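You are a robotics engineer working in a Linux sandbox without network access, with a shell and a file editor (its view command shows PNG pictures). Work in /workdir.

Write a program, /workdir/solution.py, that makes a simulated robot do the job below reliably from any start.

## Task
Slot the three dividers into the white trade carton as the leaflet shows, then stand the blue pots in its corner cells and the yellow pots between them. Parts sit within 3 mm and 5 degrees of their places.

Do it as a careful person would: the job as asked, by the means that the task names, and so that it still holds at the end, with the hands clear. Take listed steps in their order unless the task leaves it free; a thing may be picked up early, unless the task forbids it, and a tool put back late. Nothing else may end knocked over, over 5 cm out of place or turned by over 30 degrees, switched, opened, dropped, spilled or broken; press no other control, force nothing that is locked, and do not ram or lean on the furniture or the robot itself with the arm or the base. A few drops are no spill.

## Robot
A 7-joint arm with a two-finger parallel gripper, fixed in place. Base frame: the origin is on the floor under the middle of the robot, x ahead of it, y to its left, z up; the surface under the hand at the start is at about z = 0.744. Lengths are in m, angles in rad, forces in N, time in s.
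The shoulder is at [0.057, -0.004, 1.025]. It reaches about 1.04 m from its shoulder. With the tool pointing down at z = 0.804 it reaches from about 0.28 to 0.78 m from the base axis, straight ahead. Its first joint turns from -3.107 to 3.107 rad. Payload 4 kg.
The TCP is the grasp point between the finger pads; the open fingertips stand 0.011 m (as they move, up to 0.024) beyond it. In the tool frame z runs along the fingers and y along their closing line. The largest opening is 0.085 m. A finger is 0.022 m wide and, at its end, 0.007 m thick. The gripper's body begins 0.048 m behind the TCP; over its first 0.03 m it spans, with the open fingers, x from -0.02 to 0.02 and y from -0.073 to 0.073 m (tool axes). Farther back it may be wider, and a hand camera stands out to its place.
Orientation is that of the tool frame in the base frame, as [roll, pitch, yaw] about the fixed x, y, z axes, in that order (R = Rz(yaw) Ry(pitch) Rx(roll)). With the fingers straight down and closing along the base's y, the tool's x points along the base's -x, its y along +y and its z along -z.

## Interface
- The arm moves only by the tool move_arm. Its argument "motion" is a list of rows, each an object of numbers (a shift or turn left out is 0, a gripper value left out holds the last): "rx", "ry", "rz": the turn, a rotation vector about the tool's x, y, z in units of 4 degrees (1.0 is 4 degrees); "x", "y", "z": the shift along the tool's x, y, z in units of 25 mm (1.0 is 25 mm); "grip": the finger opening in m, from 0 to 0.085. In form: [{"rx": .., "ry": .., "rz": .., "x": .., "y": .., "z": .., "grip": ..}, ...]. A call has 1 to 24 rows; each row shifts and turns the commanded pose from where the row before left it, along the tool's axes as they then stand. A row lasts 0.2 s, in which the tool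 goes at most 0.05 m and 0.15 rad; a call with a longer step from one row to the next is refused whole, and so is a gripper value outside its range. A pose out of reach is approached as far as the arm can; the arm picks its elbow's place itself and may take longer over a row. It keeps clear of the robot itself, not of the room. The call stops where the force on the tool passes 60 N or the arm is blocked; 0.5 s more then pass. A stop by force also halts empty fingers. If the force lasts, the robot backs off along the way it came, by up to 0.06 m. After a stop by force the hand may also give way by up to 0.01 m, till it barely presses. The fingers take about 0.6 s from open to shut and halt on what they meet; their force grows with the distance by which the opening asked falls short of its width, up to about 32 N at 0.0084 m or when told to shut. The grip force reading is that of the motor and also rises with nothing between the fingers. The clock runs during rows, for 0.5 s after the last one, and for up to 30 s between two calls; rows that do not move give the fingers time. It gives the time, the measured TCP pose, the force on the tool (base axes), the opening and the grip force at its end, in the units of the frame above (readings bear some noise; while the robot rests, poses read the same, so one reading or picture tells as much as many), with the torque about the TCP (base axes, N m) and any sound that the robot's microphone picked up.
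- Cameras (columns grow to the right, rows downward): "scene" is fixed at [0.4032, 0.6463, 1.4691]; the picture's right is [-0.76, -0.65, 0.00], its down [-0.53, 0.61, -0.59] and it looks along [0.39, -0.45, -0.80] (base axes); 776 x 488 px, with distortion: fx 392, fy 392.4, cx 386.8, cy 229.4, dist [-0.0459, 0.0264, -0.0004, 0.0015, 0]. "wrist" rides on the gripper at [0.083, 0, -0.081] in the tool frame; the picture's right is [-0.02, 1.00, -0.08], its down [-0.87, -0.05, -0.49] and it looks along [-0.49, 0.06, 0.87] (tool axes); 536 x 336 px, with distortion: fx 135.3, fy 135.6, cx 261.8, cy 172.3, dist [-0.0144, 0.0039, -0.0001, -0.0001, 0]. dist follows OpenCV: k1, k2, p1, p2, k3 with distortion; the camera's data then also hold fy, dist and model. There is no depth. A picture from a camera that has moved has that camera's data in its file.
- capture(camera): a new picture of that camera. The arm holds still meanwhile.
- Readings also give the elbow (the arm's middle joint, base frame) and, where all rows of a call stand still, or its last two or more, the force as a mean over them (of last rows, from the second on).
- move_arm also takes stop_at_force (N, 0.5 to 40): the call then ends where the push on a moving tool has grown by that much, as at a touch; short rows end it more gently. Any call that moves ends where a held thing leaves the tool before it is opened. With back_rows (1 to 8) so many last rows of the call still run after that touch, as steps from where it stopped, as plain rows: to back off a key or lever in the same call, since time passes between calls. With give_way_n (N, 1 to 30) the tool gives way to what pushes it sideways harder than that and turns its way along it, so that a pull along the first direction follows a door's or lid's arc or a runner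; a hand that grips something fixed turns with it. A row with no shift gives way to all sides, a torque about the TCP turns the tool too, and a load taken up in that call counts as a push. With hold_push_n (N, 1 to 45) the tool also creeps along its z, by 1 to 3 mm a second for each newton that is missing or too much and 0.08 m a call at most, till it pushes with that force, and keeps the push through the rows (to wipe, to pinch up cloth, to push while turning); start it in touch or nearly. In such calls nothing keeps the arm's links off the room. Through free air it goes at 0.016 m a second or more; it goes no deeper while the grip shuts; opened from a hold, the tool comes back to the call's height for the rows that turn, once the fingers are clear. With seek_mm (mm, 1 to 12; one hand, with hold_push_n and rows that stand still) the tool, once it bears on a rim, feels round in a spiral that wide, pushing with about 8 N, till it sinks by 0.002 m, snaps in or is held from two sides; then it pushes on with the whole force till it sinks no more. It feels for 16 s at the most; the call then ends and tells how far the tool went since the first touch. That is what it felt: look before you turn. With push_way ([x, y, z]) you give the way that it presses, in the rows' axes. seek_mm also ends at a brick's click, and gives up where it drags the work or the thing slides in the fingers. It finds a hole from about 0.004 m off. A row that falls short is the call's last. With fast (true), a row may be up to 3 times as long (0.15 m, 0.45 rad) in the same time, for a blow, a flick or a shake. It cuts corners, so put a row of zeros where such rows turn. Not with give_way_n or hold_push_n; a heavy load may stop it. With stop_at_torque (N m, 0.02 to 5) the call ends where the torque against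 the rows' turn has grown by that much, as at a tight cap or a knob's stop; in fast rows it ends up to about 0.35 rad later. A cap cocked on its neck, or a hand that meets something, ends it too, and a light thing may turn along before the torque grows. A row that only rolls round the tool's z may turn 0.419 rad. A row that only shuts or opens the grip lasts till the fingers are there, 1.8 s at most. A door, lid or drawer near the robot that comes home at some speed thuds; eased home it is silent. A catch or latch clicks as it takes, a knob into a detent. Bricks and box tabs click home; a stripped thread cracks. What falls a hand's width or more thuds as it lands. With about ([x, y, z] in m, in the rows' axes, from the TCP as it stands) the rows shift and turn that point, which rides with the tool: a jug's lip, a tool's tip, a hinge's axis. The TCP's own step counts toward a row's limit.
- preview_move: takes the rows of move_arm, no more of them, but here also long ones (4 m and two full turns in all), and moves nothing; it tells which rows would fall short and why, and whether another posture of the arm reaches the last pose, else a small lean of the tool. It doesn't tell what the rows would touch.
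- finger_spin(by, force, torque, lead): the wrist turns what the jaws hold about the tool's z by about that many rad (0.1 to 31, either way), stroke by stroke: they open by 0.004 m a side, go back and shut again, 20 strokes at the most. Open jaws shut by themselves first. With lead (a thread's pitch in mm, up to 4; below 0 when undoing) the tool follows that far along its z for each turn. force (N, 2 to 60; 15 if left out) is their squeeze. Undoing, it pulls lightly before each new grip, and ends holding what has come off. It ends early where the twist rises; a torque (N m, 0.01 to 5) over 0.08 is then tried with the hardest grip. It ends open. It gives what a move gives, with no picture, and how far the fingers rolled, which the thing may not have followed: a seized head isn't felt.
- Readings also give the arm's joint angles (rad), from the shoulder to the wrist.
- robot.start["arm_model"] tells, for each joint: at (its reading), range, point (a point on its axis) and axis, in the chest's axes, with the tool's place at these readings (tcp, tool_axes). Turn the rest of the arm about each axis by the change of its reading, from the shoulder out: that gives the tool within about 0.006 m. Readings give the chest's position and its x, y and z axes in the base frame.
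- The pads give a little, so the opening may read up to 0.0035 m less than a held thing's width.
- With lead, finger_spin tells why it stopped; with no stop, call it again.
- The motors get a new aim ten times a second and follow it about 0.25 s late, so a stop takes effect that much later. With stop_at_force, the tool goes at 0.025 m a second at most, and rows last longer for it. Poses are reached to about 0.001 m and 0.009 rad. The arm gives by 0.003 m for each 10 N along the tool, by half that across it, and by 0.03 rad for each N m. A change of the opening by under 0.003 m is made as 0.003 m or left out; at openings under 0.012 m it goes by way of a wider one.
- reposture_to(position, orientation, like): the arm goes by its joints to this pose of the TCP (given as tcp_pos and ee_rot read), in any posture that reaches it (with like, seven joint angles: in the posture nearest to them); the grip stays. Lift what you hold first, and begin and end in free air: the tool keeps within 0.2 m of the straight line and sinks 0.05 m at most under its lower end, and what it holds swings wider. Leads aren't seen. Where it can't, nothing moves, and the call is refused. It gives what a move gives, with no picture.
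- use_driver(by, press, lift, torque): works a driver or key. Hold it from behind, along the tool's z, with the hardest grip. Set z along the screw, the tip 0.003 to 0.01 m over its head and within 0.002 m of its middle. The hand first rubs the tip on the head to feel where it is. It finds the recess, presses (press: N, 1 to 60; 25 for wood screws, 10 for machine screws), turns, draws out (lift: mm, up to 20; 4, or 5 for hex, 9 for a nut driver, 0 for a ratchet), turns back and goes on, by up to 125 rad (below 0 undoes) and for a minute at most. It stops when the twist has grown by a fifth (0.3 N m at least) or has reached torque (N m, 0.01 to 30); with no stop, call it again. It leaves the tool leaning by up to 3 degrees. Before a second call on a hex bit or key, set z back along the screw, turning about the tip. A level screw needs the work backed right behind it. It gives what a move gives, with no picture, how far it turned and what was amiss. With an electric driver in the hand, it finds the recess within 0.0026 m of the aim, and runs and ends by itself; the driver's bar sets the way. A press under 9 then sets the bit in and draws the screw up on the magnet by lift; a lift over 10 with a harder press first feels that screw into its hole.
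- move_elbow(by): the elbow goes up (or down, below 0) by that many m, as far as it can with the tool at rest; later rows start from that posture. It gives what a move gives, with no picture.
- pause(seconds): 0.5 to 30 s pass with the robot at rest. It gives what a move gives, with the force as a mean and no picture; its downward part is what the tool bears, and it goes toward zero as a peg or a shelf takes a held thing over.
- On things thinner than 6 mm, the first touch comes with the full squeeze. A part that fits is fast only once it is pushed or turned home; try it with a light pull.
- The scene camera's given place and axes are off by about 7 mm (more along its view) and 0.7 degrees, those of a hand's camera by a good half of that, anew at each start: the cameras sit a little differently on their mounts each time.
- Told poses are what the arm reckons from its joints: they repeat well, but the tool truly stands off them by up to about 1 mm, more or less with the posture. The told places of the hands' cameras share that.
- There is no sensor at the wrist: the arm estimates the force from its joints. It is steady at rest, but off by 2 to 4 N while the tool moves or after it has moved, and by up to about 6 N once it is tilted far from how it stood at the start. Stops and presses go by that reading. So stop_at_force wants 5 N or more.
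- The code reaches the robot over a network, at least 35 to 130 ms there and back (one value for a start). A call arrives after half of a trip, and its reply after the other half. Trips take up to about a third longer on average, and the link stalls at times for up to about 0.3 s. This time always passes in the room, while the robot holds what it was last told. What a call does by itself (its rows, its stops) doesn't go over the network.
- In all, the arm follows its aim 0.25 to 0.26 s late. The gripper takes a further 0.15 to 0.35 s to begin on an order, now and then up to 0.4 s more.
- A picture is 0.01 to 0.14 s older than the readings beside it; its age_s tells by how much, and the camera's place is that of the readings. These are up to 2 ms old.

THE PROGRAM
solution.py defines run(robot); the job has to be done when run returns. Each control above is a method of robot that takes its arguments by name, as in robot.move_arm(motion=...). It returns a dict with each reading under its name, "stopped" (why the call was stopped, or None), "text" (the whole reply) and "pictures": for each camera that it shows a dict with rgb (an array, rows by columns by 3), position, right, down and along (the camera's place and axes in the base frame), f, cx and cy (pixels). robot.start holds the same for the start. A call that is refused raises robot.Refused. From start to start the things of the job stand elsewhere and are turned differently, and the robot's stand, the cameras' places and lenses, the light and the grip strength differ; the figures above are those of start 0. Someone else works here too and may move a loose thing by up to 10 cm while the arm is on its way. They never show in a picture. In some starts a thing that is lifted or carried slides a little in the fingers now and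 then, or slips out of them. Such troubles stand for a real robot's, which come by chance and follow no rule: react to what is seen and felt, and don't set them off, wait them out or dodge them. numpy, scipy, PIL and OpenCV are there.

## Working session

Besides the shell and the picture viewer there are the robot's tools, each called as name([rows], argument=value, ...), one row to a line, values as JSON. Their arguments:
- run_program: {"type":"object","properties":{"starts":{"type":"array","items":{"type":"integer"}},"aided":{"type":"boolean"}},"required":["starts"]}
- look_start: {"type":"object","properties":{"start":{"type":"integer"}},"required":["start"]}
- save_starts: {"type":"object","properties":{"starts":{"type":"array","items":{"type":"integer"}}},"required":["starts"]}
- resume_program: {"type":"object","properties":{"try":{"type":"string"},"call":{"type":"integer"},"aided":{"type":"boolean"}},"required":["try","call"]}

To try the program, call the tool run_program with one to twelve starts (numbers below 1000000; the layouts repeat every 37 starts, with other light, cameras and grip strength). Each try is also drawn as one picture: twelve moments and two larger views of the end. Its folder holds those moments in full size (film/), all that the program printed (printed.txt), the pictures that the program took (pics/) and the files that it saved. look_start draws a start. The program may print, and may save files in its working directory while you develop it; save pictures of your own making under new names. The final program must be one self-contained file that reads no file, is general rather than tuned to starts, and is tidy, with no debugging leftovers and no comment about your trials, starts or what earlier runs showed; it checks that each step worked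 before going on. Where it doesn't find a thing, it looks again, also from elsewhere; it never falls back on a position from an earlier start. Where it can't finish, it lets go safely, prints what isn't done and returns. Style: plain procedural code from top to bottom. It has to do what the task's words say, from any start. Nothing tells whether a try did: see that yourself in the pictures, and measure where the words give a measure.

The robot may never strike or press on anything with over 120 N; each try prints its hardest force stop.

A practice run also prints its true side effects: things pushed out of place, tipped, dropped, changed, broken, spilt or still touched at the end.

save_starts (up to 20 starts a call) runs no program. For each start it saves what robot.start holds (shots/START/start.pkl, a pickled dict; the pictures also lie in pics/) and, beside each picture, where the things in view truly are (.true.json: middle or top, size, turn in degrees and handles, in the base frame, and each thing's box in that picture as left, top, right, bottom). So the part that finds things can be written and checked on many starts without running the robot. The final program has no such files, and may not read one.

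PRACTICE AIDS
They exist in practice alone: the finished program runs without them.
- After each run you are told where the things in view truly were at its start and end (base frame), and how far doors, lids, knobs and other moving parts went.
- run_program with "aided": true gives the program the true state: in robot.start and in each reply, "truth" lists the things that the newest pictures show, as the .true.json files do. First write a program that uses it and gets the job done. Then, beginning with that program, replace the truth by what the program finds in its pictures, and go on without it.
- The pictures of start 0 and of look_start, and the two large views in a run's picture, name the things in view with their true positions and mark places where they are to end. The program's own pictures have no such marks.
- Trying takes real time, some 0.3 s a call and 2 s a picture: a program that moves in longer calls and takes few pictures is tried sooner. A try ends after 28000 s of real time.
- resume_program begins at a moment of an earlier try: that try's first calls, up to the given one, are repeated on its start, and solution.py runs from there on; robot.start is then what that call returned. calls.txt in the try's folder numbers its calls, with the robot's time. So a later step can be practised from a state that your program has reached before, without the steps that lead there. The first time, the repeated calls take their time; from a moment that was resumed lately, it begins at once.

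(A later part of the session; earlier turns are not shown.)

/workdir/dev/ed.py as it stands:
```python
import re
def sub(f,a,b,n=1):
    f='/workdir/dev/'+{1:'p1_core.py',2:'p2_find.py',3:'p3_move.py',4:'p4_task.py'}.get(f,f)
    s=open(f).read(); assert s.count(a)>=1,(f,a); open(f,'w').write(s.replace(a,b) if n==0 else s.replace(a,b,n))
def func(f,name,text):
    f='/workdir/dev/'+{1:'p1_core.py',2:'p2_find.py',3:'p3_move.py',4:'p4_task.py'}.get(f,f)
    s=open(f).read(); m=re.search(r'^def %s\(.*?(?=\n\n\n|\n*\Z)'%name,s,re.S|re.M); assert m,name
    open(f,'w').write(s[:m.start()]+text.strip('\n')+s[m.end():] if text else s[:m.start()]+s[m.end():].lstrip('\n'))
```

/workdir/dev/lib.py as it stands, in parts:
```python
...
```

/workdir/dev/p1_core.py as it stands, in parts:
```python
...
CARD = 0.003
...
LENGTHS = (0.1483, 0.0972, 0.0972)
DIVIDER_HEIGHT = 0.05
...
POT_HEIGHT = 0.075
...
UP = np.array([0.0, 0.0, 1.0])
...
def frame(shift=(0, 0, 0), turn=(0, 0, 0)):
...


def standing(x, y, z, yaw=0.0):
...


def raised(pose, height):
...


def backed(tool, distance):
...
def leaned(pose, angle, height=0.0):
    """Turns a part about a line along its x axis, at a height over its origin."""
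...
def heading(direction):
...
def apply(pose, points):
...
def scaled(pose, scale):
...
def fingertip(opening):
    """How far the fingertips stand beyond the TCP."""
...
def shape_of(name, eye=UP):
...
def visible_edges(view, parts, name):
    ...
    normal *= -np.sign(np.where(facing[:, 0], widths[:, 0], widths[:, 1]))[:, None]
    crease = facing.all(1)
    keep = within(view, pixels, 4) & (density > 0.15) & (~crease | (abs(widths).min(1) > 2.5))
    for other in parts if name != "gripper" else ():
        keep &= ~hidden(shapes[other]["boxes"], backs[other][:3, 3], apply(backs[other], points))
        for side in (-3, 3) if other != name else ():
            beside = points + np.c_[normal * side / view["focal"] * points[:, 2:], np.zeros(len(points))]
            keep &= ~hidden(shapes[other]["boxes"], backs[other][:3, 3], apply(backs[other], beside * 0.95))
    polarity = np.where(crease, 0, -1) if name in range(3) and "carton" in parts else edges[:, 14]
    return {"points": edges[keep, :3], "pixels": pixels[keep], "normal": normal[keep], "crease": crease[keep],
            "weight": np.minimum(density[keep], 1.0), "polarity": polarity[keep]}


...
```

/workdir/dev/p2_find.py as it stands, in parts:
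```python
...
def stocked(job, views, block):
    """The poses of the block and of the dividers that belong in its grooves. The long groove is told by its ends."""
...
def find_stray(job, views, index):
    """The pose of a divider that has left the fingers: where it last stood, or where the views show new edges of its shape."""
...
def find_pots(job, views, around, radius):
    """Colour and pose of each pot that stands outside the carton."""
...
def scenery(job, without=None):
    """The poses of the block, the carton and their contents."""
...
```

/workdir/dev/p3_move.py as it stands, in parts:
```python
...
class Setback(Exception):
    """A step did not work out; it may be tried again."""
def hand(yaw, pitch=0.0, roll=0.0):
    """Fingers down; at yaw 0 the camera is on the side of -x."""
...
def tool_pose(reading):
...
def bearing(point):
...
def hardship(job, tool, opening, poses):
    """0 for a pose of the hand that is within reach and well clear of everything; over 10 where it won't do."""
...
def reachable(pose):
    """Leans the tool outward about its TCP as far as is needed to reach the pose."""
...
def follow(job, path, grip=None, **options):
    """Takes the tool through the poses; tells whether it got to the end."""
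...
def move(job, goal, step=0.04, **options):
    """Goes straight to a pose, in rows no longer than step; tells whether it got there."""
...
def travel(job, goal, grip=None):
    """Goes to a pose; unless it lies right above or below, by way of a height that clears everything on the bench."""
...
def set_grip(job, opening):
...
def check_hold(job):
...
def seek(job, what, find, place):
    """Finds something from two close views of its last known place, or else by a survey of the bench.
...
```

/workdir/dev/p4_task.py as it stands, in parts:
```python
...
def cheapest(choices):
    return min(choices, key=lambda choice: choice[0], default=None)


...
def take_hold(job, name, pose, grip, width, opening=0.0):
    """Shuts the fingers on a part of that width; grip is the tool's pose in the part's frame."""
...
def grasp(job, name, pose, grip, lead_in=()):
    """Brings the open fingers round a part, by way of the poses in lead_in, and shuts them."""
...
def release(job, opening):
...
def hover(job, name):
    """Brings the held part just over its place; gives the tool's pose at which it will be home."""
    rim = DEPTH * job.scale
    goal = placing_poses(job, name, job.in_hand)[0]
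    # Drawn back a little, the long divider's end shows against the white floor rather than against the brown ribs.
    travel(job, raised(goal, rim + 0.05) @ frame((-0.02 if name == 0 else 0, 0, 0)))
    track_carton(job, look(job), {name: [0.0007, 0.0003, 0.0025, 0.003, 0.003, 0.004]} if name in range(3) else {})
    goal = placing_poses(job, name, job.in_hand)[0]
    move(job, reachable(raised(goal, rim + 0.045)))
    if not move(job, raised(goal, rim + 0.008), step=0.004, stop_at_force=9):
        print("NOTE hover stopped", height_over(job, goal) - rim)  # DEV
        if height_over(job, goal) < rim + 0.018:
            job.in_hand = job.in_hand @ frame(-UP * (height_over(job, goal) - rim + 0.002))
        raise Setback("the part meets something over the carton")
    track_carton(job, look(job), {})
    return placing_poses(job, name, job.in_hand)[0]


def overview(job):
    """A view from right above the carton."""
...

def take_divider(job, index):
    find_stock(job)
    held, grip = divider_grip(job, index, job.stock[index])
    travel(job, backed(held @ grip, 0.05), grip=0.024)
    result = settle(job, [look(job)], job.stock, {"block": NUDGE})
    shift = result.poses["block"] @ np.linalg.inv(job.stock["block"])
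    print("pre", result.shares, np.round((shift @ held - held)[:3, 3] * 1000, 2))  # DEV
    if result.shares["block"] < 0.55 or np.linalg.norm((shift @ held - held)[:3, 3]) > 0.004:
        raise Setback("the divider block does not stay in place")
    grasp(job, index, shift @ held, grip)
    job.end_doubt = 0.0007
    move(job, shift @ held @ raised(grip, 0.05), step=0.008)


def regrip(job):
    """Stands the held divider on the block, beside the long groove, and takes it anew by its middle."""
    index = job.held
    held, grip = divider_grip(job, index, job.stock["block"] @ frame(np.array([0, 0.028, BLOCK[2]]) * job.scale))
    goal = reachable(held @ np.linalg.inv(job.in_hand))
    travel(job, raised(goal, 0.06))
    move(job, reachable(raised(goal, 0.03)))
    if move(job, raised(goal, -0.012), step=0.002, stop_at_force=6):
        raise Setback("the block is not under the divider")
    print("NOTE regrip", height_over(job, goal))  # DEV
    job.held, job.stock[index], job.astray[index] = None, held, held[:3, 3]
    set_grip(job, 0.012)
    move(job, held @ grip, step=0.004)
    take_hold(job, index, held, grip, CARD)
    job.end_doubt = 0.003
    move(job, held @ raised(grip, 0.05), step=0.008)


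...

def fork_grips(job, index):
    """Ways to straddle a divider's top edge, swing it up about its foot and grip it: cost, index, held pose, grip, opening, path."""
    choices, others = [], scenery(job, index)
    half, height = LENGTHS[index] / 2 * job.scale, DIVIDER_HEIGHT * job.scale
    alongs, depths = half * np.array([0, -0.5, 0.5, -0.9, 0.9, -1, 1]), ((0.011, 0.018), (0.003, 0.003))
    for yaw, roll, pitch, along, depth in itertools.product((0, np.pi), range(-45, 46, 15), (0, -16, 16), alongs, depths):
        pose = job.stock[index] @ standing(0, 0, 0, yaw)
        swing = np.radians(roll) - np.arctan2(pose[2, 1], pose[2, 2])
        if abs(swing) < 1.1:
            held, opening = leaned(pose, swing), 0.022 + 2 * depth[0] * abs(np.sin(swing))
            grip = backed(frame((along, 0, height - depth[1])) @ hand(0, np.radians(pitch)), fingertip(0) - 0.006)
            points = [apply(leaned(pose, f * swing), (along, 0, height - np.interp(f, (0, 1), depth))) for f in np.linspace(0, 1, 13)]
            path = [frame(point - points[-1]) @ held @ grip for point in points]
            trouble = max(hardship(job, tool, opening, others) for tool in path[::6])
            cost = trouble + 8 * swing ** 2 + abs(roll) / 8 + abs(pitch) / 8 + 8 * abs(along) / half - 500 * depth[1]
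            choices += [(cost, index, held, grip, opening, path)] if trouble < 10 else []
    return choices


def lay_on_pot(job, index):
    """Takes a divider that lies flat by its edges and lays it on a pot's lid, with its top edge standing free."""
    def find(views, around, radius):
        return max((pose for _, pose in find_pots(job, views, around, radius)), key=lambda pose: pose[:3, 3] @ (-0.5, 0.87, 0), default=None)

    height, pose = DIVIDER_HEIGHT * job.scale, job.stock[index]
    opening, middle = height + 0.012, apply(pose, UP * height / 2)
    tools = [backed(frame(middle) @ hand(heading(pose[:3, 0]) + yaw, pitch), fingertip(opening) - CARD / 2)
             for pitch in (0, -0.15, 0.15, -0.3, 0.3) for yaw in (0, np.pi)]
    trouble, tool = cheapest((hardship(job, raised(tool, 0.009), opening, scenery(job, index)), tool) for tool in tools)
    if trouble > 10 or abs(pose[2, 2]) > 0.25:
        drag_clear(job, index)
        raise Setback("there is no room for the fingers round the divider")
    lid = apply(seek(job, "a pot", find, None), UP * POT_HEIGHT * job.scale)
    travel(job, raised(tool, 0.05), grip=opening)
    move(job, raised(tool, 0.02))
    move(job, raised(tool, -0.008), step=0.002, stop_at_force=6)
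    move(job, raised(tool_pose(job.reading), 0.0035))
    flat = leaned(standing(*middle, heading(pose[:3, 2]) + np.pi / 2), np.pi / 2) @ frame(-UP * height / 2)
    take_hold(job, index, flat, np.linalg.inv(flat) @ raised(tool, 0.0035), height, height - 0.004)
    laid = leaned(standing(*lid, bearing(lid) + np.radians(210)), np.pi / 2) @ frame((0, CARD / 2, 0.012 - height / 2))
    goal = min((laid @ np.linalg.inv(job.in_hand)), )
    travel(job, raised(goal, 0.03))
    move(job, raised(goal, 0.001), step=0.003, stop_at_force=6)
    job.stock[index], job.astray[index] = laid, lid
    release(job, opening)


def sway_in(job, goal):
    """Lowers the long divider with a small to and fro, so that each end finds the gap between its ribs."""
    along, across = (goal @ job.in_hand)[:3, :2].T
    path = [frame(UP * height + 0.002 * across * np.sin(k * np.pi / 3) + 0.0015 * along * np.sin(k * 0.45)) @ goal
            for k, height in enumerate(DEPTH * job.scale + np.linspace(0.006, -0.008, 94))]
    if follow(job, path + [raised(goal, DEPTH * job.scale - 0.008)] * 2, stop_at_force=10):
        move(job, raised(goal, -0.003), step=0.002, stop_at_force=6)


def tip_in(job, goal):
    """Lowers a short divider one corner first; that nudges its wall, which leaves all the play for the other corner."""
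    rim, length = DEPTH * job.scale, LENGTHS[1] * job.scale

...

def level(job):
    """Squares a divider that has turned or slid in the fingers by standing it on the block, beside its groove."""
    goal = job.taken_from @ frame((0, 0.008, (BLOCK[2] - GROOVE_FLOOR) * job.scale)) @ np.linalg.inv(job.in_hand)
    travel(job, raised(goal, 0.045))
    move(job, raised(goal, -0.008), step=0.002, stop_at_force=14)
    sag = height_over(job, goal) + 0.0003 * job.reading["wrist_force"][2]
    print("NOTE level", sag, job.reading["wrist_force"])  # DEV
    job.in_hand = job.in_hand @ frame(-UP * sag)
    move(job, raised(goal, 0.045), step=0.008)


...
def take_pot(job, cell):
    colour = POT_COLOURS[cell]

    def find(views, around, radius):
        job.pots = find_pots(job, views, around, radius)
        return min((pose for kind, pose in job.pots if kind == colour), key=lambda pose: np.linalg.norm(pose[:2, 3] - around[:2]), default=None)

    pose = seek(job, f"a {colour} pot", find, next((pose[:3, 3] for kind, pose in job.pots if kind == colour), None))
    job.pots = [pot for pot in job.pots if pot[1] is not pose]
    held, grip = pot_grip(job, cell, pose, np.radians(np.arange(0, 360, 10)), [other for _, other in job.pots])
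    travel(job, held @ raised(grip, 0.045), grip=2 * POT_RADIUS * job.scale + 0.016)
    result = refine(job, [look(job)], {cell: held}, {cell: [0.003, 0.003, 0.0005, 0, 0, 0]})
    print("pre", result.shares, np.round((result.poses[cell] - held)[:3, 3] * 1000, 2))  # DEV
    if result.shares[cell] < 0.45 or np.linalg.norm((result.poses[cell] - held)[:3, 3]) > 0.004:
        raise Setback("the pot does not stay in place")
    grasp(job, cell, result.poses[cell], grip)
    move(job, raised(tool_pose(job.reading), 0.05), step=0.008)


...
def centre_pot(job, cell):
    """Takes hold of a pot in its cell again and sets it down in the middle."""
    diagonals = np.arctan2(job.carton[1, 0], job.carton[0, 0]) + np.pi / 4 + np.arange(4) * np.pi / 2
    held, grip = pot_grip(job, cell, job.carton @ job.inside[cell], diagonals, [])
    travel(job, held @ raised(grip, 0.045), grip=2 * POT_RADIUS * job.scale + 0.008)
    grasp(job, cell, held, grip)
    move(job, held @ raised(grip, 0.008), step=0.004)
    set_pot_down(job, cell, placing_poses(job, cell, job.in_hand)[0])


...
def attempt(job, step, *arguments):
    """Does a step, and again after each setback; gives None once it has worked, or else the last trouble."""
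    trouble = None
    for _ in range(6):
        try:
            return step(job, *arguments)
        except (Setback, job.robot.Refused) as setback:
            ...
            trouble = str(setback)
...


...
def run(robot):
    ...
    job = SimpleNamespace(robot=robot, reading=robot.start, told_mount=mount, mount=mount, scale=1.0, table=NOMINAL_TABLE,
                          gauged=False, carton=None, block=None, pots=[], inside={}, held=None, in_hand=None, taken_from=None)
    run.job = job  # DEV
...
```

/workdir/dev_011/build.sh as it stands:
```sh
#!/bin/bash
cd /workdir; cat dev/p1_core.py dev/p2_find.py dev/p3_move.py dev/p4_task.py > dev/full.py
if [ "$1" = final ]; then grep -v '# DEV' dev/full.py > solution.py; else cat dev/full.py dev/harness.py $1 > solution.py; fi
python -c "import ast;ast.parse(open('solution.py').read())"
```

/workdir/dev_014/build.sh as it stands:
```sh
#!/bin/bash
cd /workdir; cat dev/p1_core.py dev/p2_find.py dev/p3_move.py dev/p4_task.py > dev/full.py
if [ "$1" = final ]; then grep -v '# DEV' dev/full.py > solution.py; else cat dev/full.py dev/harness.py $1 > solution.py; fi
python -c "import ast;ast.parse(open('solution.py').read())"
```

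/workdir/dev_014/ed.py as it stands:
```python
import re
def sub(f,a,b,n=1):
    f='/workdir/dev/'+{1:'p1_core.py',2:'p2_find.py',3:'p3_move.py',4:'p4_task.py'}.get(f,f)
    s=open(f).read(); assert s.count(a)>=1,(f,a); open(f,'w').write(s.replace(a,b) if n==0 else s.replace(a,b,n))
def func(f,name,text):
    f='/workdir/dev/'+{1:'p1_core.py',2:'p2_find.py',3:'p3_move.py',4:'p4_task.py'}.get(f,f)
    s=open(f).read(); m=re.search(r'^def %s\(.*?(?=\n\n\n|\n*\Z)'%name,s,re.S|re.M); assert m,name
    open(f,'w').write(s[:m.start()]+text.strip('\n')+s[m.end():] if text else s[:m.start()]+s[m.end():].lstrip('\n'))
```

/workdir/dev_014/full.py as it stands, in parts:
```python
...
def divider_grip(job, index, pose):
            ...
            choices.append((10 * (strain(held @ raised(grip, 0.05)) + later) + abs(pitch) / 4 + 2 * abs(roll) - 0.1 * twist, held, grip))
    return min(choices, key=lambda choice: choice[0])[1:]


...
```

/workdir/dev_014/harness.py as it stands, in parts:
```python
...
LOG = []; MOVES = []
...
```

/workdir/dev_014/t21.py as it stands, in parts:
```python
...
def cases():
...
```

```bash
cd /workdir/dev; python - <<'E'
from ed import *
sub(1,'''if name in range(3) and "carton" in parts else''','''if name in range(3) and "block" not in parts else''')
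func(4,'fork_grips','''
def fork_grip(job, index):
    """The best way to straddle a divider's top edge and swing it up about its foot: held pose, grip, opening and path; or None."""
    choices, others = [(np.inf, None)], scenery(job, index)
    half, height = LENGTHS[index] / 2 * job.scale, DIVIDER_HEIGHT * job.scale
    alongs, depths = half * np.array([0, -0.5, 0.5, -0.9, 0.9, -1, 1]), ((0.011, 0.018), (0.003, 0.003))
    for yaw, roll, pitch, along, depth in itertools.product((0, np.pi), range(-45, 46, 15), (0, -16, 16), alongs, depths):
        pose = job.stock[index] @ standing(0, 0, 0, yaw)
        swing = np.radians(roll) - np.arctan2(pose[2, 1], pose[2, 2])
        if abs(swing) < 1.1:
            held, opening = leaned(pose, swing), 0.022 + 2 * depth[0] * abs(np.sin(swing))
            grip = backed(frame((along, 0, height - depth[1])) @ hand(0, np.radians(pitch)), fingertip(0) - 0.006)
            points = [apply(leaned(pose, f * swing), (along, 0, height - np.interp(f, (0, 1), depth))) for f in np.linspace(0, 1, 13)]
            path = [frame(point - points[-1]) @ held @ grip for point in points]
            trouble = max(hardship(job, tool, opening, others) for tool in path[::6])
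            cost = trouble + 8 * swing ** 2 + abs(roll) / 8 + abs(pitch) / 8 + 8 * abs(along) / half - 500 * depth[1]
            if trouble < 10:
                choices.append((cost, (held, grip, opening, path)))
                if cost == cheapest(choices)[0]: fork_grip.last = dict(trouble=round(trouble, 1), roll=roll, swing=round(np.degrees(swing)), pitch=pitch, along=round(along, 3), depth=depth)  # DEV
    return cheapest(choices)[1]


def drag_clear(job, index, middle):
    """Draws a fallen divider away from what it lies against, with the shut fingertips on its face."""
    pose, others = job.stock[index], scenery(job, index)
    points = np.vstack([apply(scaled(other, job.scale), shape_of(name)["edges"][:, :3]) for name, other in others.items()])
    higher = points[:, 2] > min(pose[2, 3], 2 * middle[2] - pose[2, 3]) + 0.01
    away = min((middle - points[higher]) * [1, 1, 0], key=np.linalg.norm)
    tools = [reachable(backed(frame(middle) @ hand(heading(pose[:3, 0]) + yaw), fingertip(0))) for yaw in (0, np.pi)]
    tool = min(tools, key=strain)
    travel(job, raised(tool, 0.04), grip=0)
    move(job, raised(tool, -0.008), step=0.002, stop_at_force=5)
    follow(job, [frame(way * away / np.linalg.norm(away)) @ tool_pose(job.reading) for way in np.linspace(0, 0.03, 24)], hold_push_n=6)
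    move(job, raised(tool_pose(job.reading), 0.04))
''')
func(4,'lay_on_pot','''
def lay_on_pot(job, index):
    """Takes a divider that lies flat by its edges and lays it on the outermost pot, with its top edge standing free."""
    def find(views, around, radius):
        return min((pose for _, pose in find_pots(job, views, around, radius)), key=lambda pose: pose[:2, 3].sum(), default=None)

    height, pose = DIVIDER_HEIGHT * job.scale, job.stock[index]
    opening, middle = height + 0.012, apply(pose, UP * height / 2)
    tools = [backed(frame(middle) @ hand(heading(pose[:3, 0]) + yaw, pitch), fingertip(opening) - CARD / 2)
             for pitch in (0, -0.15, 0.15, -0.3, 0.3) for yaw in (0, np.pi)]
    trouble, tool = cheapest((hardship(job, raised(tool, 0.009), opening, scenery(job, index)), tool) for tool in tools)
    print("NOTE edge grip", trouble)  # DEV
    if trouble > 10 or abs(pose[2, 2]) > 0.25:
        drag_clear(job, index, middle)
        raise Setback("there is no room for the fingers round the divider")
    lid = apply(seek(job, "a pot", find, None), UP * POT_HEIGHT * job.scale)
    travel(job, raised(tool, 0.05), grip=opening)
    move(job, raised(tool, 0.02))
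    move(job, raised(tool, -0.008), step=0.002, stop_at_force=6)
    move(job, raised(tool_pose(job.reading), 0.0035))
    flat = leaned(standing(*middle, heading(pose[:3, 2]) + np.pi / 2), np.pi / 2) @ frame(-UP * height / 2)
    grip = np.linalg.inv(flat) @ raised(tool, 0.0035)
    take_hold(job, index, flat, grip, height, height - 0.004)
    laid = leaned(standing(*lid, bearing(lid) - np.radians(30)), np.pi / 2) @ frame((0, CARD / 2, 0.012 - height / 2))
    travel(job, raised(laid @ grip, 0.03))
    move(job, laid @ grip, step=0.003, stop_at_force=6)
    job.stock[index], job.astray[index] = laid, lid
    release(job, opening)


def recover_divider(job, index):
    """Takes up a divider that has left the fingers."""
    locate_stray(job, index)
    if index == 1 and job.stock[1][2, 2] > 0.25 and not fork_grip(job, 1):
        # It leans on its twin, which is taken in its stead.
        job.stock[1], job.stock[2], job.astray[2] = job.stock[2], job.stock[1], job.astray[1]
    if not fork_grip(job, index):
        lay_on_pot(job, index)
    way = fork_grip(job, index)
    if not way:
        raise Setback("the divider is out of reach")
    held, grip, opening, path = way
    print("NOTE fork", fork_grip.last)  # DEV
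    travel(job, backed(path[0], 0.05), grip=opening)
    grasp(job, index, held, grip, path)
    move(job, reachable(raised(held @ grip, 0.06)), step=0.008)
    regrip(job)
''')
func(4,'level','')
sub(4,"            level(job)","            regrip(job)")
sub(4,"            take_divider(job, index)","            (recover_divider if index in job.astray else take_divider)(job, index)")
sub(4,"min(choices, key=lambda choice: choice[0], default=None)","min(choices, key=lambda choice: choice[0])")
sub(4,'''gauged=False, carton=None, block=None, pots=[], inside={}, held=None, in_hand=None, taken_from=None)''',
'''gauged=False, close_views=[], carton=None, inside={}, stock={}, stock_views=[], pots=[], astray={},
                          held=None, in_hand=None, span=None, end_doubt=0.0, taken_from=None)''')
sub(4,"{name: [0.0007, 0.0003,","{name: [job.end_doubt, 0.0003,")
sub(4,"for _ in range(6):","for _ in range(8):")
sub(4,"travel(job, held @ raised(grip, 0.045), grip=2","travel(job, backed(held @ grip, 0.045), grip=2",0)
sub(4,"diagonals = np.arctan2(job.carton[1, 0], job.carton[0, 0])","diagonals = heading(job.carton[:3, 0])")
E
cat > x3.py <<'E'
# injected divider drops; the pots are left out
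_take = take_divider; _locate = locate_stray; _dropped = set()
def _truth(index, near):
    T = [t for t in (LOG[-1]['truth'] or []) if t['name'] == ('short' if index else 'long') + ' divider']
    return min(T, key=lambda t: np.linalg.norm(t['centre'] - near)) if T else None
def take_divider(job, index):
    _take(job, index)
    if index in _dropped: return
    _dropped.add(index)
    rng = np.random.default_rng(int(job.robot.start['pictures']['wrist']['f'] * 1000) + index)
    h, lateral = rng.uniform(-0.02, 0.07), rng.choice([0.01, 0.03, 0.06, 0.12])
    move(job, reachable(raised(tool_pose(job.reading), h))); here = tool_pose(job.reading)
    way = (job.carton - here)[:3, 3] * [1, 1, 0]; way /= np.linalg.norm(way)
    here = frame(way * rng.choice([0, 0, 0.005, 0.02, 0.05])) @ here; move(job, reachable(here))
    job.held = None
    move(job, reachable(frame(way * lateral) @ here), step=max(lateral / 5, 0.001), grip=0.015)
    move(job, reachable(raised(tool_pose(job.reading), 0.03))); set_grip(job, 0); job.held = index; check_hold(job)
def locate_stray(job, index):
    _locate(job, index)
    p = job.stock[index]; c = apply(p, UP * 0.025 * job.scale); t = _truth(index, c)
    if t: print('NOTE true', index, 'in block', np.round(apply(np.linalg.inv(job.stock['block']), t['centre']) * 1000), 'tilt', t['tilt'], 'err', np.round((c - t['centre']) * 1000), round(np.degrees(np.arccos(p[2, 2]))))
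def fill_cells(job, cells): pass
def square_divider(job, index): overview(job)
E
cd ..; dev/build.sh dev/x3.py; python - <<'E'
import sys; sys.path.insert(0,'dev')
from t21 import *
for n,(name,job,index,before,views,t) in enumerate(cases()):
    if name not in('20:22','30:19'): continue
    job.stock=stocked(job,before[2:],job.block);job.stock_views=before;job.astray={index:job.block[:3,3]};job.inside={}
    t0=time.time();p=find_stray(job,views,index);job.stock[index]=p;print(name,apply(p,UP*.025)-t['centre'],time.time()-t0)
    w=fork_grip(job,index);print(w and fork_grip.last,time.time()-t0)
E
```

```text
  stray? 0 [-1. 40. 48.] 2 0.41 0.3
  stray? 0.47 [ 2. 28. 30.] 70 0.54 0.33
  stray? 0.45 [ 2. 20. 31.] 56 0.88 0.14
  stray? 0.43 [ 4. 19. 28.] 113 0.41 0.4
  stray? 0.42 [ 2. 28. 28.] 72 0.61 0.35
  stray? 0.4 [ 2. 20. 31.] 55 0.85 0.18
  stray? 0.39 [ 2. 16. 29.] 42 0.58 0.11
  stray? 0.38 [ 2. 14. 37.] 48 0.42 0.39
  stray? 0.37 [ 2. 20. 31.] 55 0.85 0.16
  stray? 0.36 [ 3. 18. 30.] 117 0.34 0.32
  stray? 0.36 [-20. -10.  41.] 10 0.26 0.1
  stray? 0.35 [ 3.  4. 44.] 28 0.19 0.16
  stray? 0.35 [12. -4. 41.] 7 0.38 0.17
  stray? 0.35 [-49.  28.  28.] 71 0.43 0.28
  stray? 0.34 [ 5. -6. 27.] 66 0.31 0.3
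  stray? 0.33 [-3. -1. 45.] 11 0.23 0.26
  stray? 0.33 [ 2. 23. 48.] 90 0.58 0.33
20:22 [0. 0. 0.] 27.21555185317993
{'trouble': 0.0, 'roll': -15, 'swing': 41, 'pitch': 0, 'along': np.float64(0.074), 'depth': (0.011, 0.018)} 28.73222279548645
  stray? 0 [-1. 38. 31.] 3 0.39 0.3
  stray? 0.7 [ 7. 66. 14.] 122 0.97 0.17
  stray? 0.62 [ 7. 66. 14.] 122 0.97 0.17
  stray? 0.56 [ 7. 59. 16.] 111 0.7 0.34
  stray? 0.52 [ 7. 61. 24.] 104 0.45 0.18
  stray? 0.52 [-43.  66.  14.] 122 0.64 0.14
  stray? 0.52 [ 7. 65. 14.] 58 0.84 0.16
  stray? 0.51 [ 7. 59. 14.] 106 0.66 0.33
  stray? 0.51 [ 7. 61. 14.] 100 0.62 0.15
  stray? 0.48 [ 7. 65. 14.] 58 0.85 0.16
  stray? 0.47 [-43.  64.  11.] 110 0.59 0.02
  stray? 0.46 [ 6. 71. 25.] 37 0.42 0.15
  stray? 0.44 [-43.  64.   8.] 104 0.5 0.02
  stray? 0.43 [ 6. 62. 26.] 115 0.47 0.18
  stray? 0.43 [ 7. 78. 30.] 18 0.34 0.01
  stray? 0.43 [ 6. 61. 15.] 98 0.59 0.14
  stray? 0.42 [-42.  66.  14.] 58 0.57 0.11
30:19 [0. 0. 0.] 28.13730525970459
None 28.14220905303955
```

run_program(starts=[0,1,2,3,4,5,6,7,8,9,10,11], aided=true)

```text
start 0: the simulator could not run this start; take another

start 1: the program did not end by itself; ended at 106 s after 61 calls; force stops 0; side effects: none; picture: runs/015_start1/film.png
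truly, at the start (base frame, m): white trade carton middle [0.581, 0.021, 0.772], turned -164.0 degrees; long divider middle [0.703, 0.202, 0.777], turned 67.0 degrees; short divider middle [0.666, 0.218, 0.777], turned 67.0 degrees; short divider middle [0.629, 0.233, 0.777], turned 67.0 degrees; blue tab pot middle [0.456, -0.106, 0.786], turned 96.0 degrees; blue tab pot middle [0.489, -0.19, 0.786], turned -1.0 degrees; blue tab pot middle [0.487, -0.261, 0.786], turned -8.0 degrees; blue tab pot middle [0.435, -0.161, 0.786], turned -36.0 degrees; yellow sleeve pot middle [0.515, -0.121, 0.786], turned 52.0 degrees; yellow sleeve pot middle [0.403, -0.235, 0.786], turned -135.0 degrees; grey pot tray middle [0.467, -0.184, 0.75], turned -105.0 degrees; green knob middle [0.284, -0.392, 0.762], turned 80.0 degrees; grid bar middle [0.398, -0.495, 0.766], turned -101.0 degrees; grid bar middle [0.441, -0.504, 0.766], turned -101.0 degrees; grid bar middle [0.484, -0.512, 0.766], turned -101.0 degrees; grid bar middle [0.527, -0.521, 0.766], turned -101.0 degrees
truly, at the end (base frame, m): white trade carton middle [0.581, 0.021, 0.772], turned -164.0 degrees; long divider middle [0.735, 0.178, 0.755], turned 67.0 degrees; short divider middle [0.666, 0.218, 0.777], turned 67.0 degrees; short divider middle [0.629, 0.233, 0.777], turned 67.0 degrees; blue tab pot middle [0.456, -0.106, 0.786], turned 96.0 degrees; blue tab pot middle [0.489, -0.19, 0.786], turned -1.0 degrees; blue tab pot middle [0.487, -0.261, 0.786], turned -8.0 degrees; blue tab pot middle [0.435, -0.161, 0.786], turned -36.0 degrees; yellow sleeve pot middle [0.515, -0.121, 0.786], turned 52.0 degrees; yellow sleeve pot middle [0.403, -0.235, 0.786], turned -135.0 degrees; divider block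 middle [0.666, 0.218, 0.753], turned -113.0 degrees; new heater bar middle [0.618, 0.411, 0.765], turned -69.0 degrees; bag sealer leaflet middle [0.902, 0.316, 0.876], turned -101.0 degrees; spares board middle [0.607, 0.441, 0.752], turned -69.0 degrees; new cover middle [0.595, 0.47, 0.76], turned -69.0 degrees; trade pack leaflet middle [0.796, -0.119, 0.876], turned -100.0 degrees
rton': np.float64(0.5076878725525241), 'gripper': np.float64(0.8303030303030303)} 1.019105211288635
  carton? [ 0.418 -0.139] {'carton': np.float64(0.28450529822106807), 'gripper': np.float64(0.8424242424242424)} 0.9595766214037467
  carton? [ 0.48  -0.117] {'carton': np.float64(0.31917058263501485), 'gripper': np.float64(0.8424242424242424)} 0.9921105090289639
  carton? [ 0.43  -0.109] {'carton': np.float64(0.21371431039549446), 'gripper': np.float64(0.8363636363636363)} 0.9979248842475692
[14] pic 5 attempt/gauge/look_at t=32
[16] pic 6 attempt/gauge/look_at t=34
[18] pic 7 attempt/gauge/look_at t=36
[20] pic 8 attempt/gauge/look_at t=39
[22] pic 9 attempt/gauge/look_at t=42
[24] pic 10 attempt/gauge/look_at t=44
gauge {'carton': np.float64(0.9391093293233733), 'gripper': np.float64(0.8618556701030928)} 1.0330636247290306 [0.58059066 0.02166235 0.74284849]
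[27] pic 11 attempt/slot_divider/take_divider/take_divider/find_stock/seek/survey t=47
[29] pic 12 attempt/slot_divider/take_divider/take_divider/find_stock/seek/survey t=50
[31] pic 13 attempt/slot_divider/take_divider/take_divider/find_stock/seek/survey t=51
  block? [0.664 0.218] 0.8 0.91
  block? [0.59  0.426] 0.61 0.52
  block? [0.65 0.19] 0.71 0.49
  block? [0.7   0.204] 0.72 0.38
  block? [0.62  0.418] 0.61 0.29
  block? [0.592 0.014] 0.16 0.63
  block? [0.676 0.248] 0.76 0.49
  block? [0.626 0.232] 0.68 0.45
[33] pic 14 attempt/slot_divider/take_divider/take_divider/find_stock/seek/look_at t=58
[35] pic 15 attempt/slot_divider/take_divider/take_divider/find_stock/seek/look_at t=62
  block? [0.665 0.22 ] 0.66 0.95
  block? [0.651 0.186] 0.63 0.52
  block? [0.677 0.248] 0.63 0.48
  block? [0.703 0.206] 0.65 0.39
  block? [0.629 0.234] 0.63 0.38
  block? [0.817 0.18 ] 0.17 0.33
  block? [0.825 0.1  ] 0.19 0.26
  block? [0.801 0.062] 0.2 0.19
[37] pic 16 attempt/slot_divider/take_divider/take_divider/find_stock/look_across t=66
[39] pic 17 attempt/slot_divider/take_divider/take_divider/find_stock/look_across t=71
[43] pic 18 attempt/slot_divider/take_divider/take_divider t=78
pre {'block': np.float64(0.95716915160634)} [ 0.49 -0.14  0.  ]
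SETBACK (0,) the part is not in the fingers
[55] pic 19 attempt/slot_divider/recover_divider/locate_stray/locate_stray t=94
[57] pic 20 attempt/slot_divider/recover_divider/locate_stray/locate_stray t=98
[59] pic 21 attempt/slot_divider/recover_divider/locate_stray/locate_stray t=101
[61] pic 22 attempt/slot_divider/recover_divider/locate_stray/locate_stray t=106

start 2: the simulator could not run this start; take another

start 3: the simulator could not run this start; take another

start 4: the simulator could not run this start; take another

start 5: the simulator could not run this start; take another

start 6: the simulator could not run this start; take another

start 7: the program ran to its end; ended at 1254 s after 414 calls; force stops 0; side effects: none; picture: runs/015_start7/film.png
truly, at the start (base frame, m): white trade carton middle [0.641, 0.005, 0.768], turned 7.0 degrees; long divider middle [0.67, 0.218, 0.773], turned 68.0 degrees; short divider middle [0.635, 0.232, 0.773], turned 68.0 degrees; short divider middle [0.601, 0.245, 0.773], turned 68.0 degrees; blue tab pot middle [0.55, -0.155, 0.781], turned 72.0 degrees; blue tab pot middle [0.623, -0.251, 0.781], turned 118.0 degrees; blue tab pot middle [0.61, -0.314, 0.781], turned -109.0 degrees; blue tab pot middle [0.542, -0.233, 0.781], turned -96.0 degrees; yellow sleeve pot middle [0.642, -0.149, 0.781], turned 83.0 degrees; yellow sleeve pot middle [0.537, -0.306, 0.781], turned -98.0 degrees; divider block middle [0.635, 0.232, 0.75], turned -112.0 degrees
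truly, at the end (base frame, m): white trade carton middle [0.635, 0.01, 0.768], turned 8.0 degrees; long divider middle [0.635, 0.01, 0.769], turned -172.0 degrees; short divider middle [0.611, 0.007, 0.769], turned -82.0 degrees; short divider middle [0.659, 0.014, 0.769], turned 98.0 degrees; blue tab pot middle [0.55, -0.155, 0.781], turned 72.0 degrees; blue tab pot middle [0.623, -0.251, 0.781], turned 118.0 degrees; blue tab pot middle [0.61, -0.314, 0.781], turned -109.0 degrees; blue tab pot middle [0.542, -0.233, 0.781], turned -96.0 degrees; yellow sleeve pot middle [0.642, -0.149, 0.781], turned 83.0 degrees; yellow sleeve pot middle [0.538, -0.306, 0.781], turned -98.0 degrees; trade pack leaflet middle [0.884, -0.171, 0.874], turned -99.0 degrees; grey pot tray middle [0.588, -0.235, 0.748], turned -97.0 degrees; divider block middle [0.632, 0.232, 0.75], turned -113.0 degrees

start 8: the program ran to its end; ended at 758 s after 224 calls; force stops 0; side effects: none; picture: runs/015_start8/film.png
truly, at the start (base frame, m): white trade carton middle [0.513, 0.284, 0.761], turned -94.0 degrees; long divider middle [0.472, 0.496, 0.766], turned 104.0 degrees; short divider middle [0.434, 0.487, 0.766], turned 104.0 degrees; short divider middle [0.397, 0.478, 0.766], turned 104.0 degrees; blue tab pot middle [0.482, 0.036, 0.775], turned 100.0 degrees; blue tab pot middle [0.568, 0.001, 0.775], turned -44.0 degrees; blue tab pot middle [0.608, -0.067, 0.775], turned 104.0 degrees; blue tab pot middle [0.491, -0.041, 0.775], turned -180.0 degrees; yellow sleeve pot middle [0.546, 0.062, 0.775], turned 72.0 degrees; yellow sleeve pot middle [0.506, -0.095, 0.775], turned -37.0 degrees; divider block middle [0.434, 0.487, 0.742], turned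 -76.0 degrees; new heater bar middle [0.379, 0.623, 0.753], turned -71.0 degrees
truly, at the end (base frame, m): white trade carton middle [0.513, 0.284, 0.761], turned -94.0 degrees; long divider middle [0.498, 0.507, 0.746], turned -76.0 degrees; short divider middle [0.43, 0.485, 0.766], turned 104.0 degrees; short divider middle [0.396, 0.477, 0.766], turned 104.0 degrees; blue tab pot middle [0.482, 0.036, 0.775], turned 100.0 degrees; blue tab pot middle [0.491, -0.041, 0.775], turned 180.0 degrees; divider block middle [0.433, 0.486, 0.742], turned -76.0 degrees; bag sealer leaflet middle [0.698, 0.63, 0.865], turned -76.0 degrees; new heater bar middle [0.379, 0.623, 0.753], turned -71.0 degrees; spares board middle [0.369, 0.651, 0.741], turned -71.0 degrees; new cover middle [0.359, 0.68, 0.75], turned -71.0 degrees; trade pack leaflet middle [0.789, 0.162, 0.865], turned -80.0 degrees
truly, parts that move: bag sealer arm turns from 0 (shut) to 108 (open) degrees: 108 at the start, 108 to 108 on the way, 108 at the end

start 9: the program ran to its end; ended at 671 s after 193 calls; force stops 0; side effects: none; picture: runs/015_start9/film.png
truly, at the start (base frame, m): white trade carton middle [0.608, -0.102, 0.776], turned -88.0 degrees; long divider middle [0.691, 0.173, 0.781], turned 97.0 degrees; short divider middle [0.654, 0.169, 0.781], turned 97.0 degrees; short divider middle [0.618, 0.164, 0.781], turned 97.0 degrees; blue tab pot middle [0.516, -0.25, 0.79], turned -70.0 degrees; blue tab pot middle [0.576, -0.339, 0.79], turned 131.0 degrees; blue tab pot middle [0.563, -0.407, 0.79], turned 115.0 degrees; blue tab pot middle [0.511, -0.316, 0.79], turned -32.0 degrees; yellow sleeve pot middle [0.585, -0.253, 0.79], turned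 -141.0 degrees; yellow sleeve pot middle [0.491, -0.376, 0.79], turned 68.0 degrees; grey pot tray middle [0.535, -0.32, 0.757], turned -105.0 degrees; green knob middle [0.349, -0.471, 0.769], turned 70.0 degrees; trade pack leaflet middle [0.845, -0.266, 0.882], turned -102.0 degrees
truly, at the end (base frame, m): white trade carton middle [0.608, -0.102, 0.776], turned -88.0 degrees; long divider middle [0.717, 0.169, 0.763], turned 98.0 degrees; short divider middle [0.653, 0.168, 0.781], turned 97.0 degrees; short divider middle [0.616, 0.163, 0.781], turned 97.0 degrees; blue tab pot middle [0.516, -0.25, 0.79], turned -70.0 degrees; blue tab pot middle [0.576, -0.339, 0.79], turned 131.0 degrees; blue tab pot middle [0.563, -0.407, 0.79], turned 115.0 degrees; blue tab pot middle [0.511, -0.316, 0.79], turned -32.0 degrees; yellow sleeve pot middle [0.585, -0.253, 0.79], turned -141.0 degrees; yellow sleeve pot middle [0.491, -0.376, 0.79], turned 68.0 degrees; divider block middle [0.653, 0.168, 0.759], turned -82.0 degrees; bag sealer leaflet middle [0.963, 0.177, 0.882], turned -104.0 degrees; new heater bar middle [0.7, 0.353, 0.77], turned -141.0 degrees; spares board middle [0.723, 0.372, 0.758], turned -141.0 degrees; new cover middle [0.746, 0.39, 0.767], turned -141.0 degrees; bag sealer arm middle [0.941, 0.485, 0.959], turned to 108.0 degrees (shut 0.0, open 108.0)
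truly, parts that move: bag sealer arm turns from 0 (shut) to 108 (open) degrees: 108 at the start, 108 to 108 on the way, 108 at the end

start 10: the program ran to its end; ended at 649 s after 237 calls; force stops 0; side effects: none; picture: runs/015_start10/film.png
truly, at the start (base frame, m): white trade carton middle [0.625, 0.379, 0.76], turned 154.0 degrees; long divider middle [0.564, 0.588, 0.765], turned 98.0 degrees; short divider middle [0.528, 0.583, 0.765], turned 98.0 degrees; short divider middle [0.491, 0.578, 0.765], turned 98.0 degrees; blue tab pot middle [0.539, 0.181, 0.774], turned -9.0 degrees; blue tab pot middle [0.654, 0.167, 0.774], turned 90.0 degrees; blue tab pot middle [0.689, 0.126, 0.774], turned 163.0 degrees; blue tab pot middle [0.6, 0.129, 0.774], turned 29.0 degrees; yellow sleeve pot middle [0.596, 0.237, 0.774], turned -83.0 degrees; yellow sleeve pot middle [0.647, 0.063, 0.774], turned 55.0 degrees; divider block middle [0.528, 0.583, 0.743], turned -82.0 degrees
truly, at the end (base frame, m): white trade carton middle [0.646, 0.373, 0.76], turned 154.0 degrees; long divider middle [0.551, 0.616, 0.776], turned -82.0 degrees; short divider middle [0.528, 0.583, 0.765], turned 98.0 degrees; short divider middle [0.491, 0.578, 0.765], turned 98.0 degrees; blue tab pot middle [0.539, 0.181, 0.774], turned -9.0 degrees; blue tab pot middle [0.654, 0.167, 0.774], turned 90.0 degrees; blue tab pot middle [0.689, 0.126, 0.774], turned 163.0 degrees; blue tab pot middle [0.6, 0.129, 0.774], turned 29.0 degrees; yellow sleeve pot middle [0.596, 0.237, 0.774], turned -83.0 degrees; yellow sleeve pot middle [0.647, 0.063, 0.774], turned 55.0 degrees; divider block middle [0.528, 0.583, 0.743], turned -82.0 degrees; new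 heater bar middle [0.532, 0.791, 0.753], turned -82.0 degrees; spares board middle [0.529, 0.82, 0.742], turned -82.0 degrees; bag sealer leaflet middle [0.791, 0.759, 0.866], turned -82.0 degrees; new cover middle [0.525, 0.848, 0.75], turned -82.0 degrees; trade pack leaflet middle [0.882, 0.316, 0.866], turned -80.0 degrees

start 11: the simulator could not run this start; take another
```

```bash
cd /workdir; ls runs/015_start0 runs/015_start1 runs/015_start2 2>&1 | head -30; dmesg 2>/dev/null | tail -5; free -m; python dev/ev.py 015 | cut -c1-170
```

```text
runs/015_start0:
pics
printed.txt
solution.py

runs/015_start1:
calls.txt
film
film.png
pics
printed.txt
solution.py

runs/015_start2:
pics
printed.txt
solution.py
               total        used        free      shared  buff/cache   available
Mem:            3984         348        3607          13         257        3636
Swap:              0           0           0
015_start0 NO LOG
015_start1 NO LOG
015_start10 0:  ['648.6']
      SETBACK (0,) the part is not in the fingers
      NOTE stray [0.75, 0.75, 0.76, 0.6, 0.44] [0.5802 0.5573 0.7709] 1
      NOTE true 0 in block [33. 48. 44.] tilt 0 err [ 0.  0. -5.] 1
      NOTE fork {'trouble': 0.0, 'roll': 0, 'swing': -1, 'pitch': 16, 'along': np.float64(0.0), 'depth': (0.011, 0.018)}
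      NOTE regrip 0.01130540805607061
      NOTE regrip 0.005778720689370465
      SETBACK (0,) it does not go in
      NOTE regrip 0.004775646235026465
      SETBACK (0,) it does not go in
      NOTE regrip 0.006982017526516282
      SETBACK (0,) it does not go in
      NOTE regrip 0.004169027194742769
      SETBACK (0,) it does not go in
      NOTE regrip 0.004852548502304321
      SETBACK (0,) it does not go in
      NOTE regrip 0.0039657524639921116
      SETBACK (0,) it does not go in
      NOTE regrip 0.004986064114049116
      SETBACK (0,) it does not go in
      Not done: the long divider: it does not go in.
015_start11 NO LOG
015_start2 NO LOG
015_start3 NO LOG
015_start4 NO LOG
015_start5 NO LOG
015_start6 NO LOG
015_start7 3: l0.0 s0.6/0d s0.7/0d ['1253.5']
      SETBACK (0,) the part is not in the fingers
      NOTE stray [0.82, 0.86, 0.82, 0.83, 0.83, 0.72, 0.68, 0.71, 0.69, 0.7] [0.6928 0.1804 0.7517] 113
      NOTE true 0 in block [27. 73. 12.] tilt 113 err [-0.  0. -0.] 113
      NOTE edge grip 11.61868805764102
      SETBACK (0,) there is no room for the fingers round the divider
      NOTE stray [0.78, 0.82, 0.83, 0.83, 0.83, 0.7, 0.67, 0.7, 0.71, 0.7] [0.6932 0.18   0.7517] 113
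      NOTE true 0 in block [26. 73. 12.] tilt 113 err [ 0.  0. -0.] 113
      NOTE edge grip 11.538785069552999
      SETBACK (0,) there is no room for the fingers round the divider
      NOTE stray [0.81, 0.79, 0.81, 0.8, 0.82, 0.71, 0.7, 0.68, 0.69, 0.69] [0.6941 0.1798 0.752 ] 116
      NOTE true 0 in block [27. 73. 12.] tilt 113 err [ 1. -0. -0.] 116
      NOTE edge grip 11.080251674802117
      SETBACK (0,) there is no room for the fingers round the divider
      NOTE stray [0.78, 0.81, 0.8, 0.82, 0.82, 0.69, 0.68, 0.68, 0.7, 0.67] [0.694  0.1797 0.752 ] 116
      NOTE true 0 in block [26. 73. 12.] tilt 113 err [ 1. -0. -0.] 116
      NOTE edge grip 11.086508045805827
      SETBACK (0,) there is no room for the fingers round the divider
      NOTE stray [0.97, 0.97, 0.97, 0.97, 0.96, 0.81, 0.81, 0.81, 0.81, 0.81] [0.6952 0.179  0.7423] 88
      NOTE true 0 in block [27. 75.  2.] tilt 90 err [0. 0. 0.] 88
      NOTE edge grip 22.845769060481995
      SETBACK (0,) there is no room for the fingers round the divider
      NOTE stray [0.97, 0.97, 0.98, 0.97, 0.97, 0.83, 0.83, 0.83, 0.83, 0.83] [0.722  0.1701 0.7428] 91
      NOTE true 0 in block [ 25. 104.   2.] tilt 90 err [0. 0. 1.] 91
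      NOTE edge grip 0.0
      SETBACK (0,) the part is not in the fingers
      NOTE stray [0.97, 0.97, 0.97, 0.97, 0.97, 0.84, 0.84, 0.84, 0.84, 0.84] [0.7236 0.1698 0.7427] 91
      NOTE true 0 in block [ 24. 105.   2.] tilt 90 err [ 1. -0.  1.] 91
      NOTE edge grip 0.0
      NOTE fork {'trouble': 0.0, 'roll': -45, 'swing': 45, 'pitch': 0, 'along': np.float64(0.0), 'depth': (0.011, 0.018)}
      NOTE regrip 0.025291790075333886
      SETBACK (1,) the part is not in the fingers
      NOTE stray [0.36, 0.85, 0.85, 0.77, 0.49] [0.6345 0.194  0.7842] 0
      NOTE true 1 in block [35. 13. 43.] tilt 0 err [0. 0. 0.] 0
      NOTE fork {'trouble': 0.0, 'roll': 0, 'swing': 0, 'pitch': 0, 'along': np.float64(0.0), 'depth': (0.011, 0.018)}
      NOTE regrip 0.0009567800182191943
      SETBACK (2,) the part is not in the fingers
      NOTE stray [0.34, 0.7, 0.71, 0.7, 0.56] [0.5997 0.2436 0.7698] 5
      NOTE true 2 in block [  2. -38.  32.] tilt 1 err [ 1. -0. -3.] 5
      NOTE fork {'trouble': 0.0, 'roll': 0, 'swing': 5, 'pitch': 0, 'along': np.float64(0.0), 'depth': (0.011, 0.018)}
      NOTE regrip -0.002397674795029059
015_start8 0:  ['757.8']
      [51] STOP attempt/slot_divider/take_divider/move heard: thud [0.2, 1.0, 0.2] [-0.09, 0.28, -0.06] 0.0147 [0.578, 0.909, -0.567, 1.
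      SETBACK (0,) the part is not in the fingers
      NOTE stray [0.98, 0.98, 0.98, 0.98, 0.98, 0.8, 0.79, 0.8, 0.8, 0.8] [0.5177 0.4779 0.7344] 90
      NOTE true 0 in block [31. 81.  1.] tilt 90 err [-0.  1.  0.] 90
      NOTE edge grip 21.456078921284977
      SETBACK (0,) there is no room for the fingers round the divider
      NOTE stray [0.99, 0.99, 0.99, 0.99, 0.99, 0.85, 0.85, 0.85, 0.85, 0.85] [0.5444 0.487  0.7349] 91
      NOTE true 0 in block [ 29. 109.   1.] tilt 90 err [-1.  1.  1.] 91
      NOTE edge grip 0.0
      NOTE fork {'trouble': 0.0, 'roll': -45, 'swing': 45, 'pitch': 0, 'along': np.float64(0.0), 'depth': (0.011, 0.018)}
      NOTE regrip 0.02793345350771259
      SETBACK (0,) the part is not in the fingers
      NOTE stray [0.77, 0.84, 0.85, 0.86, 0.64, 0.73, 0.74, 0.74, 0.58] [0.4516 0.4947 0.7652] 56
      NOTE true 0 in block [-1. 19. 34.] tilt 53 err [ 1.  2. -2.] 56
      NOTE fork {'trouble': 0.0, 'roll': -15, 'swing': 41, 'pitch': 0, 'along': np.float64(0.074), 'depth': (0.011, 0.018)}
      SETBACK (0,) the part is not in the fingers
      NOTE stray [0.88, 0.88, 0.88, 0.88, 0.86, 0.72, 0.72, 0.71, 0.71, 0.71] [0.4655 0.4989 0.7539] 89
      NOTE true 0 in block [-2. 35. 20.] tilt 90 err [-1.  1.  1.] 89
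      NOTE edge grip 16.21967657666295
      SETBACK (0,) there is no room for the fingers round the divider
      NOTE stray [0.82, 0.79, 0.68, 0.76, 0.53, 0.67, 0.69, 0.68, 0.49] [0.4958 0.5083 0.7467] 58
      NOTE true 0 in block [-3. 68. 13.] tilt 61 err [-1.  1.  1.] 58
      NOTE edge grip 9.325966100736105
      SETBACK (0,) there is no room for the fingers round the divider
      NOTE stray [0.85, 0.85, 0.84, 0.86, 0.84, 0.62, 0.61, 0.79, 0.73] [0.4942 0.5077 0.7451] 69
      NOTE true 0 in block [-3. 68. 13.] tilt 62 err [-3.  1. -1.] 69
      NOTE edge grip 12.455831332140372
      SETBACK (0,) there is no room for the fingers round the divider
      NOTE stray [0.85, 0.83, 0.75, 0.85, 0.85, 0.73, 0.55, 0.78, 0.48] [0.4944 0.5078 0.7453] 70
      NOTE true 0 in block [-3. 69. 13.] tilt 62 err [-4.  1. -1.] 70
      NOTE edge grip 12.193077991543595
      SETBACK (0,) there is no room for the fingers round the divider
      Not done: the long divider: there is no room for the fingers round the divider.
015_start9 0:  ['670.5']
      [51] STOP attempt/slot_divider/take_divider/move heard: thud [0.4, 1.3, 0.2] [-0.29, 0.14, 0.19] 0.0148 [0.007, 0.99, -0.632, 0.85
      SETBACK (0,) the part is not in the fingers
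      NOTE stray [0.73, 0.87, 0.87, 0.87, 0.87, 0.79, 0.78, 0.74, 0.74, 0.74] [0.7181 0.1695 0.7614] 111
      NOTE true 0 in block [ 7. 63. 13.] tilt 119 err [-1. -0. -2.] 111
      NOTE edge grip 10.850508517850772
      SETBACK (0,) there is no room for the fingers round the divider
      NOTE stray [0.89, 0.89, 0.87, 0.87, 0.77, 0.77, 0.77, 0.77, 0.77] [0.7174 0.1692 0.7617] 112
      NOTE true 0 in block [ 6. 63. 13.] tilt 119 err [-1. -1. -1.] 112
      NOTE edge grip 10.226029075244531
      SETBACK (0,) there is no room for the fingers round the divider
      NOTE stray [0.73, 0.85, 0.82, 0.84, 0.85, 0.75, 0.75, 0.72, 0.72, 0.69] [0.7188 0.1695 0.7638] 122
      NOTE true 0 in block [ 6. 63. 13.] tilt 120 err [ 1. -0.  1.] 122
      NOTE edge grip 5.897890163132163
      SETBACK (0,) there is no room for the fingers round the divider
      NOTE stray [0.86, 0.85, 0.88, 0.88, 0.74, 0.74, 0.75, 0.75, 0.74] [0.7187 0.1692 0.7637] 122
      NOTE true 0 in block [ 7. 63. 13.] tilt 120 err [1. 0. 1.] 122
      NOTE edge grip 6.060311884472452
      SETBACK (0,) there is no room for the fingers round the divider
      NOTE stray [0.85, 0.85, 0.86, 0.85, 0.73, 0.72, 0.73, 0.73, 0.73] [0.7182 0.1692 0.764 ] 122
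      NOTE true 0 in block [ 7. 62. 13.] tilt 120 err [1. 0. 1.] 122
      NOTE edge grip 5.511573386818888
      SETBACK (0,) there is no room for the fingers round the divider
      NOTE stray [0.88, 0.88, 0.86, 0.86, 0.76, 0.76, 0.74, 0.74, 0.77] [0.7165 0.1688 0.7614] 111
      NOTE true 0 in block [ 7. 64. 13.] tilt 119 err [-2. -0. -2.] 111
      NOTE edge grip 10.740344570053379
      SETBACK (0,) there is no room for the fingers round the divider
      NOTE stray [0.83, 0.72, 0.84, 0.84, 0.71, 0.71, 0.7, 0.7, 0.71] [0.7177 0.169  0.7639] 122
      NOTE true 0 in block [ 7. 63. 13.] tilt 120 err [1. 0. 1.] 122
      NOTE edge grip 5.716527221534866
      SETBACK (0,) there is no room for the fingers round the divider
      Not done: the long divider: there is no room for the fingers round the divider.
```

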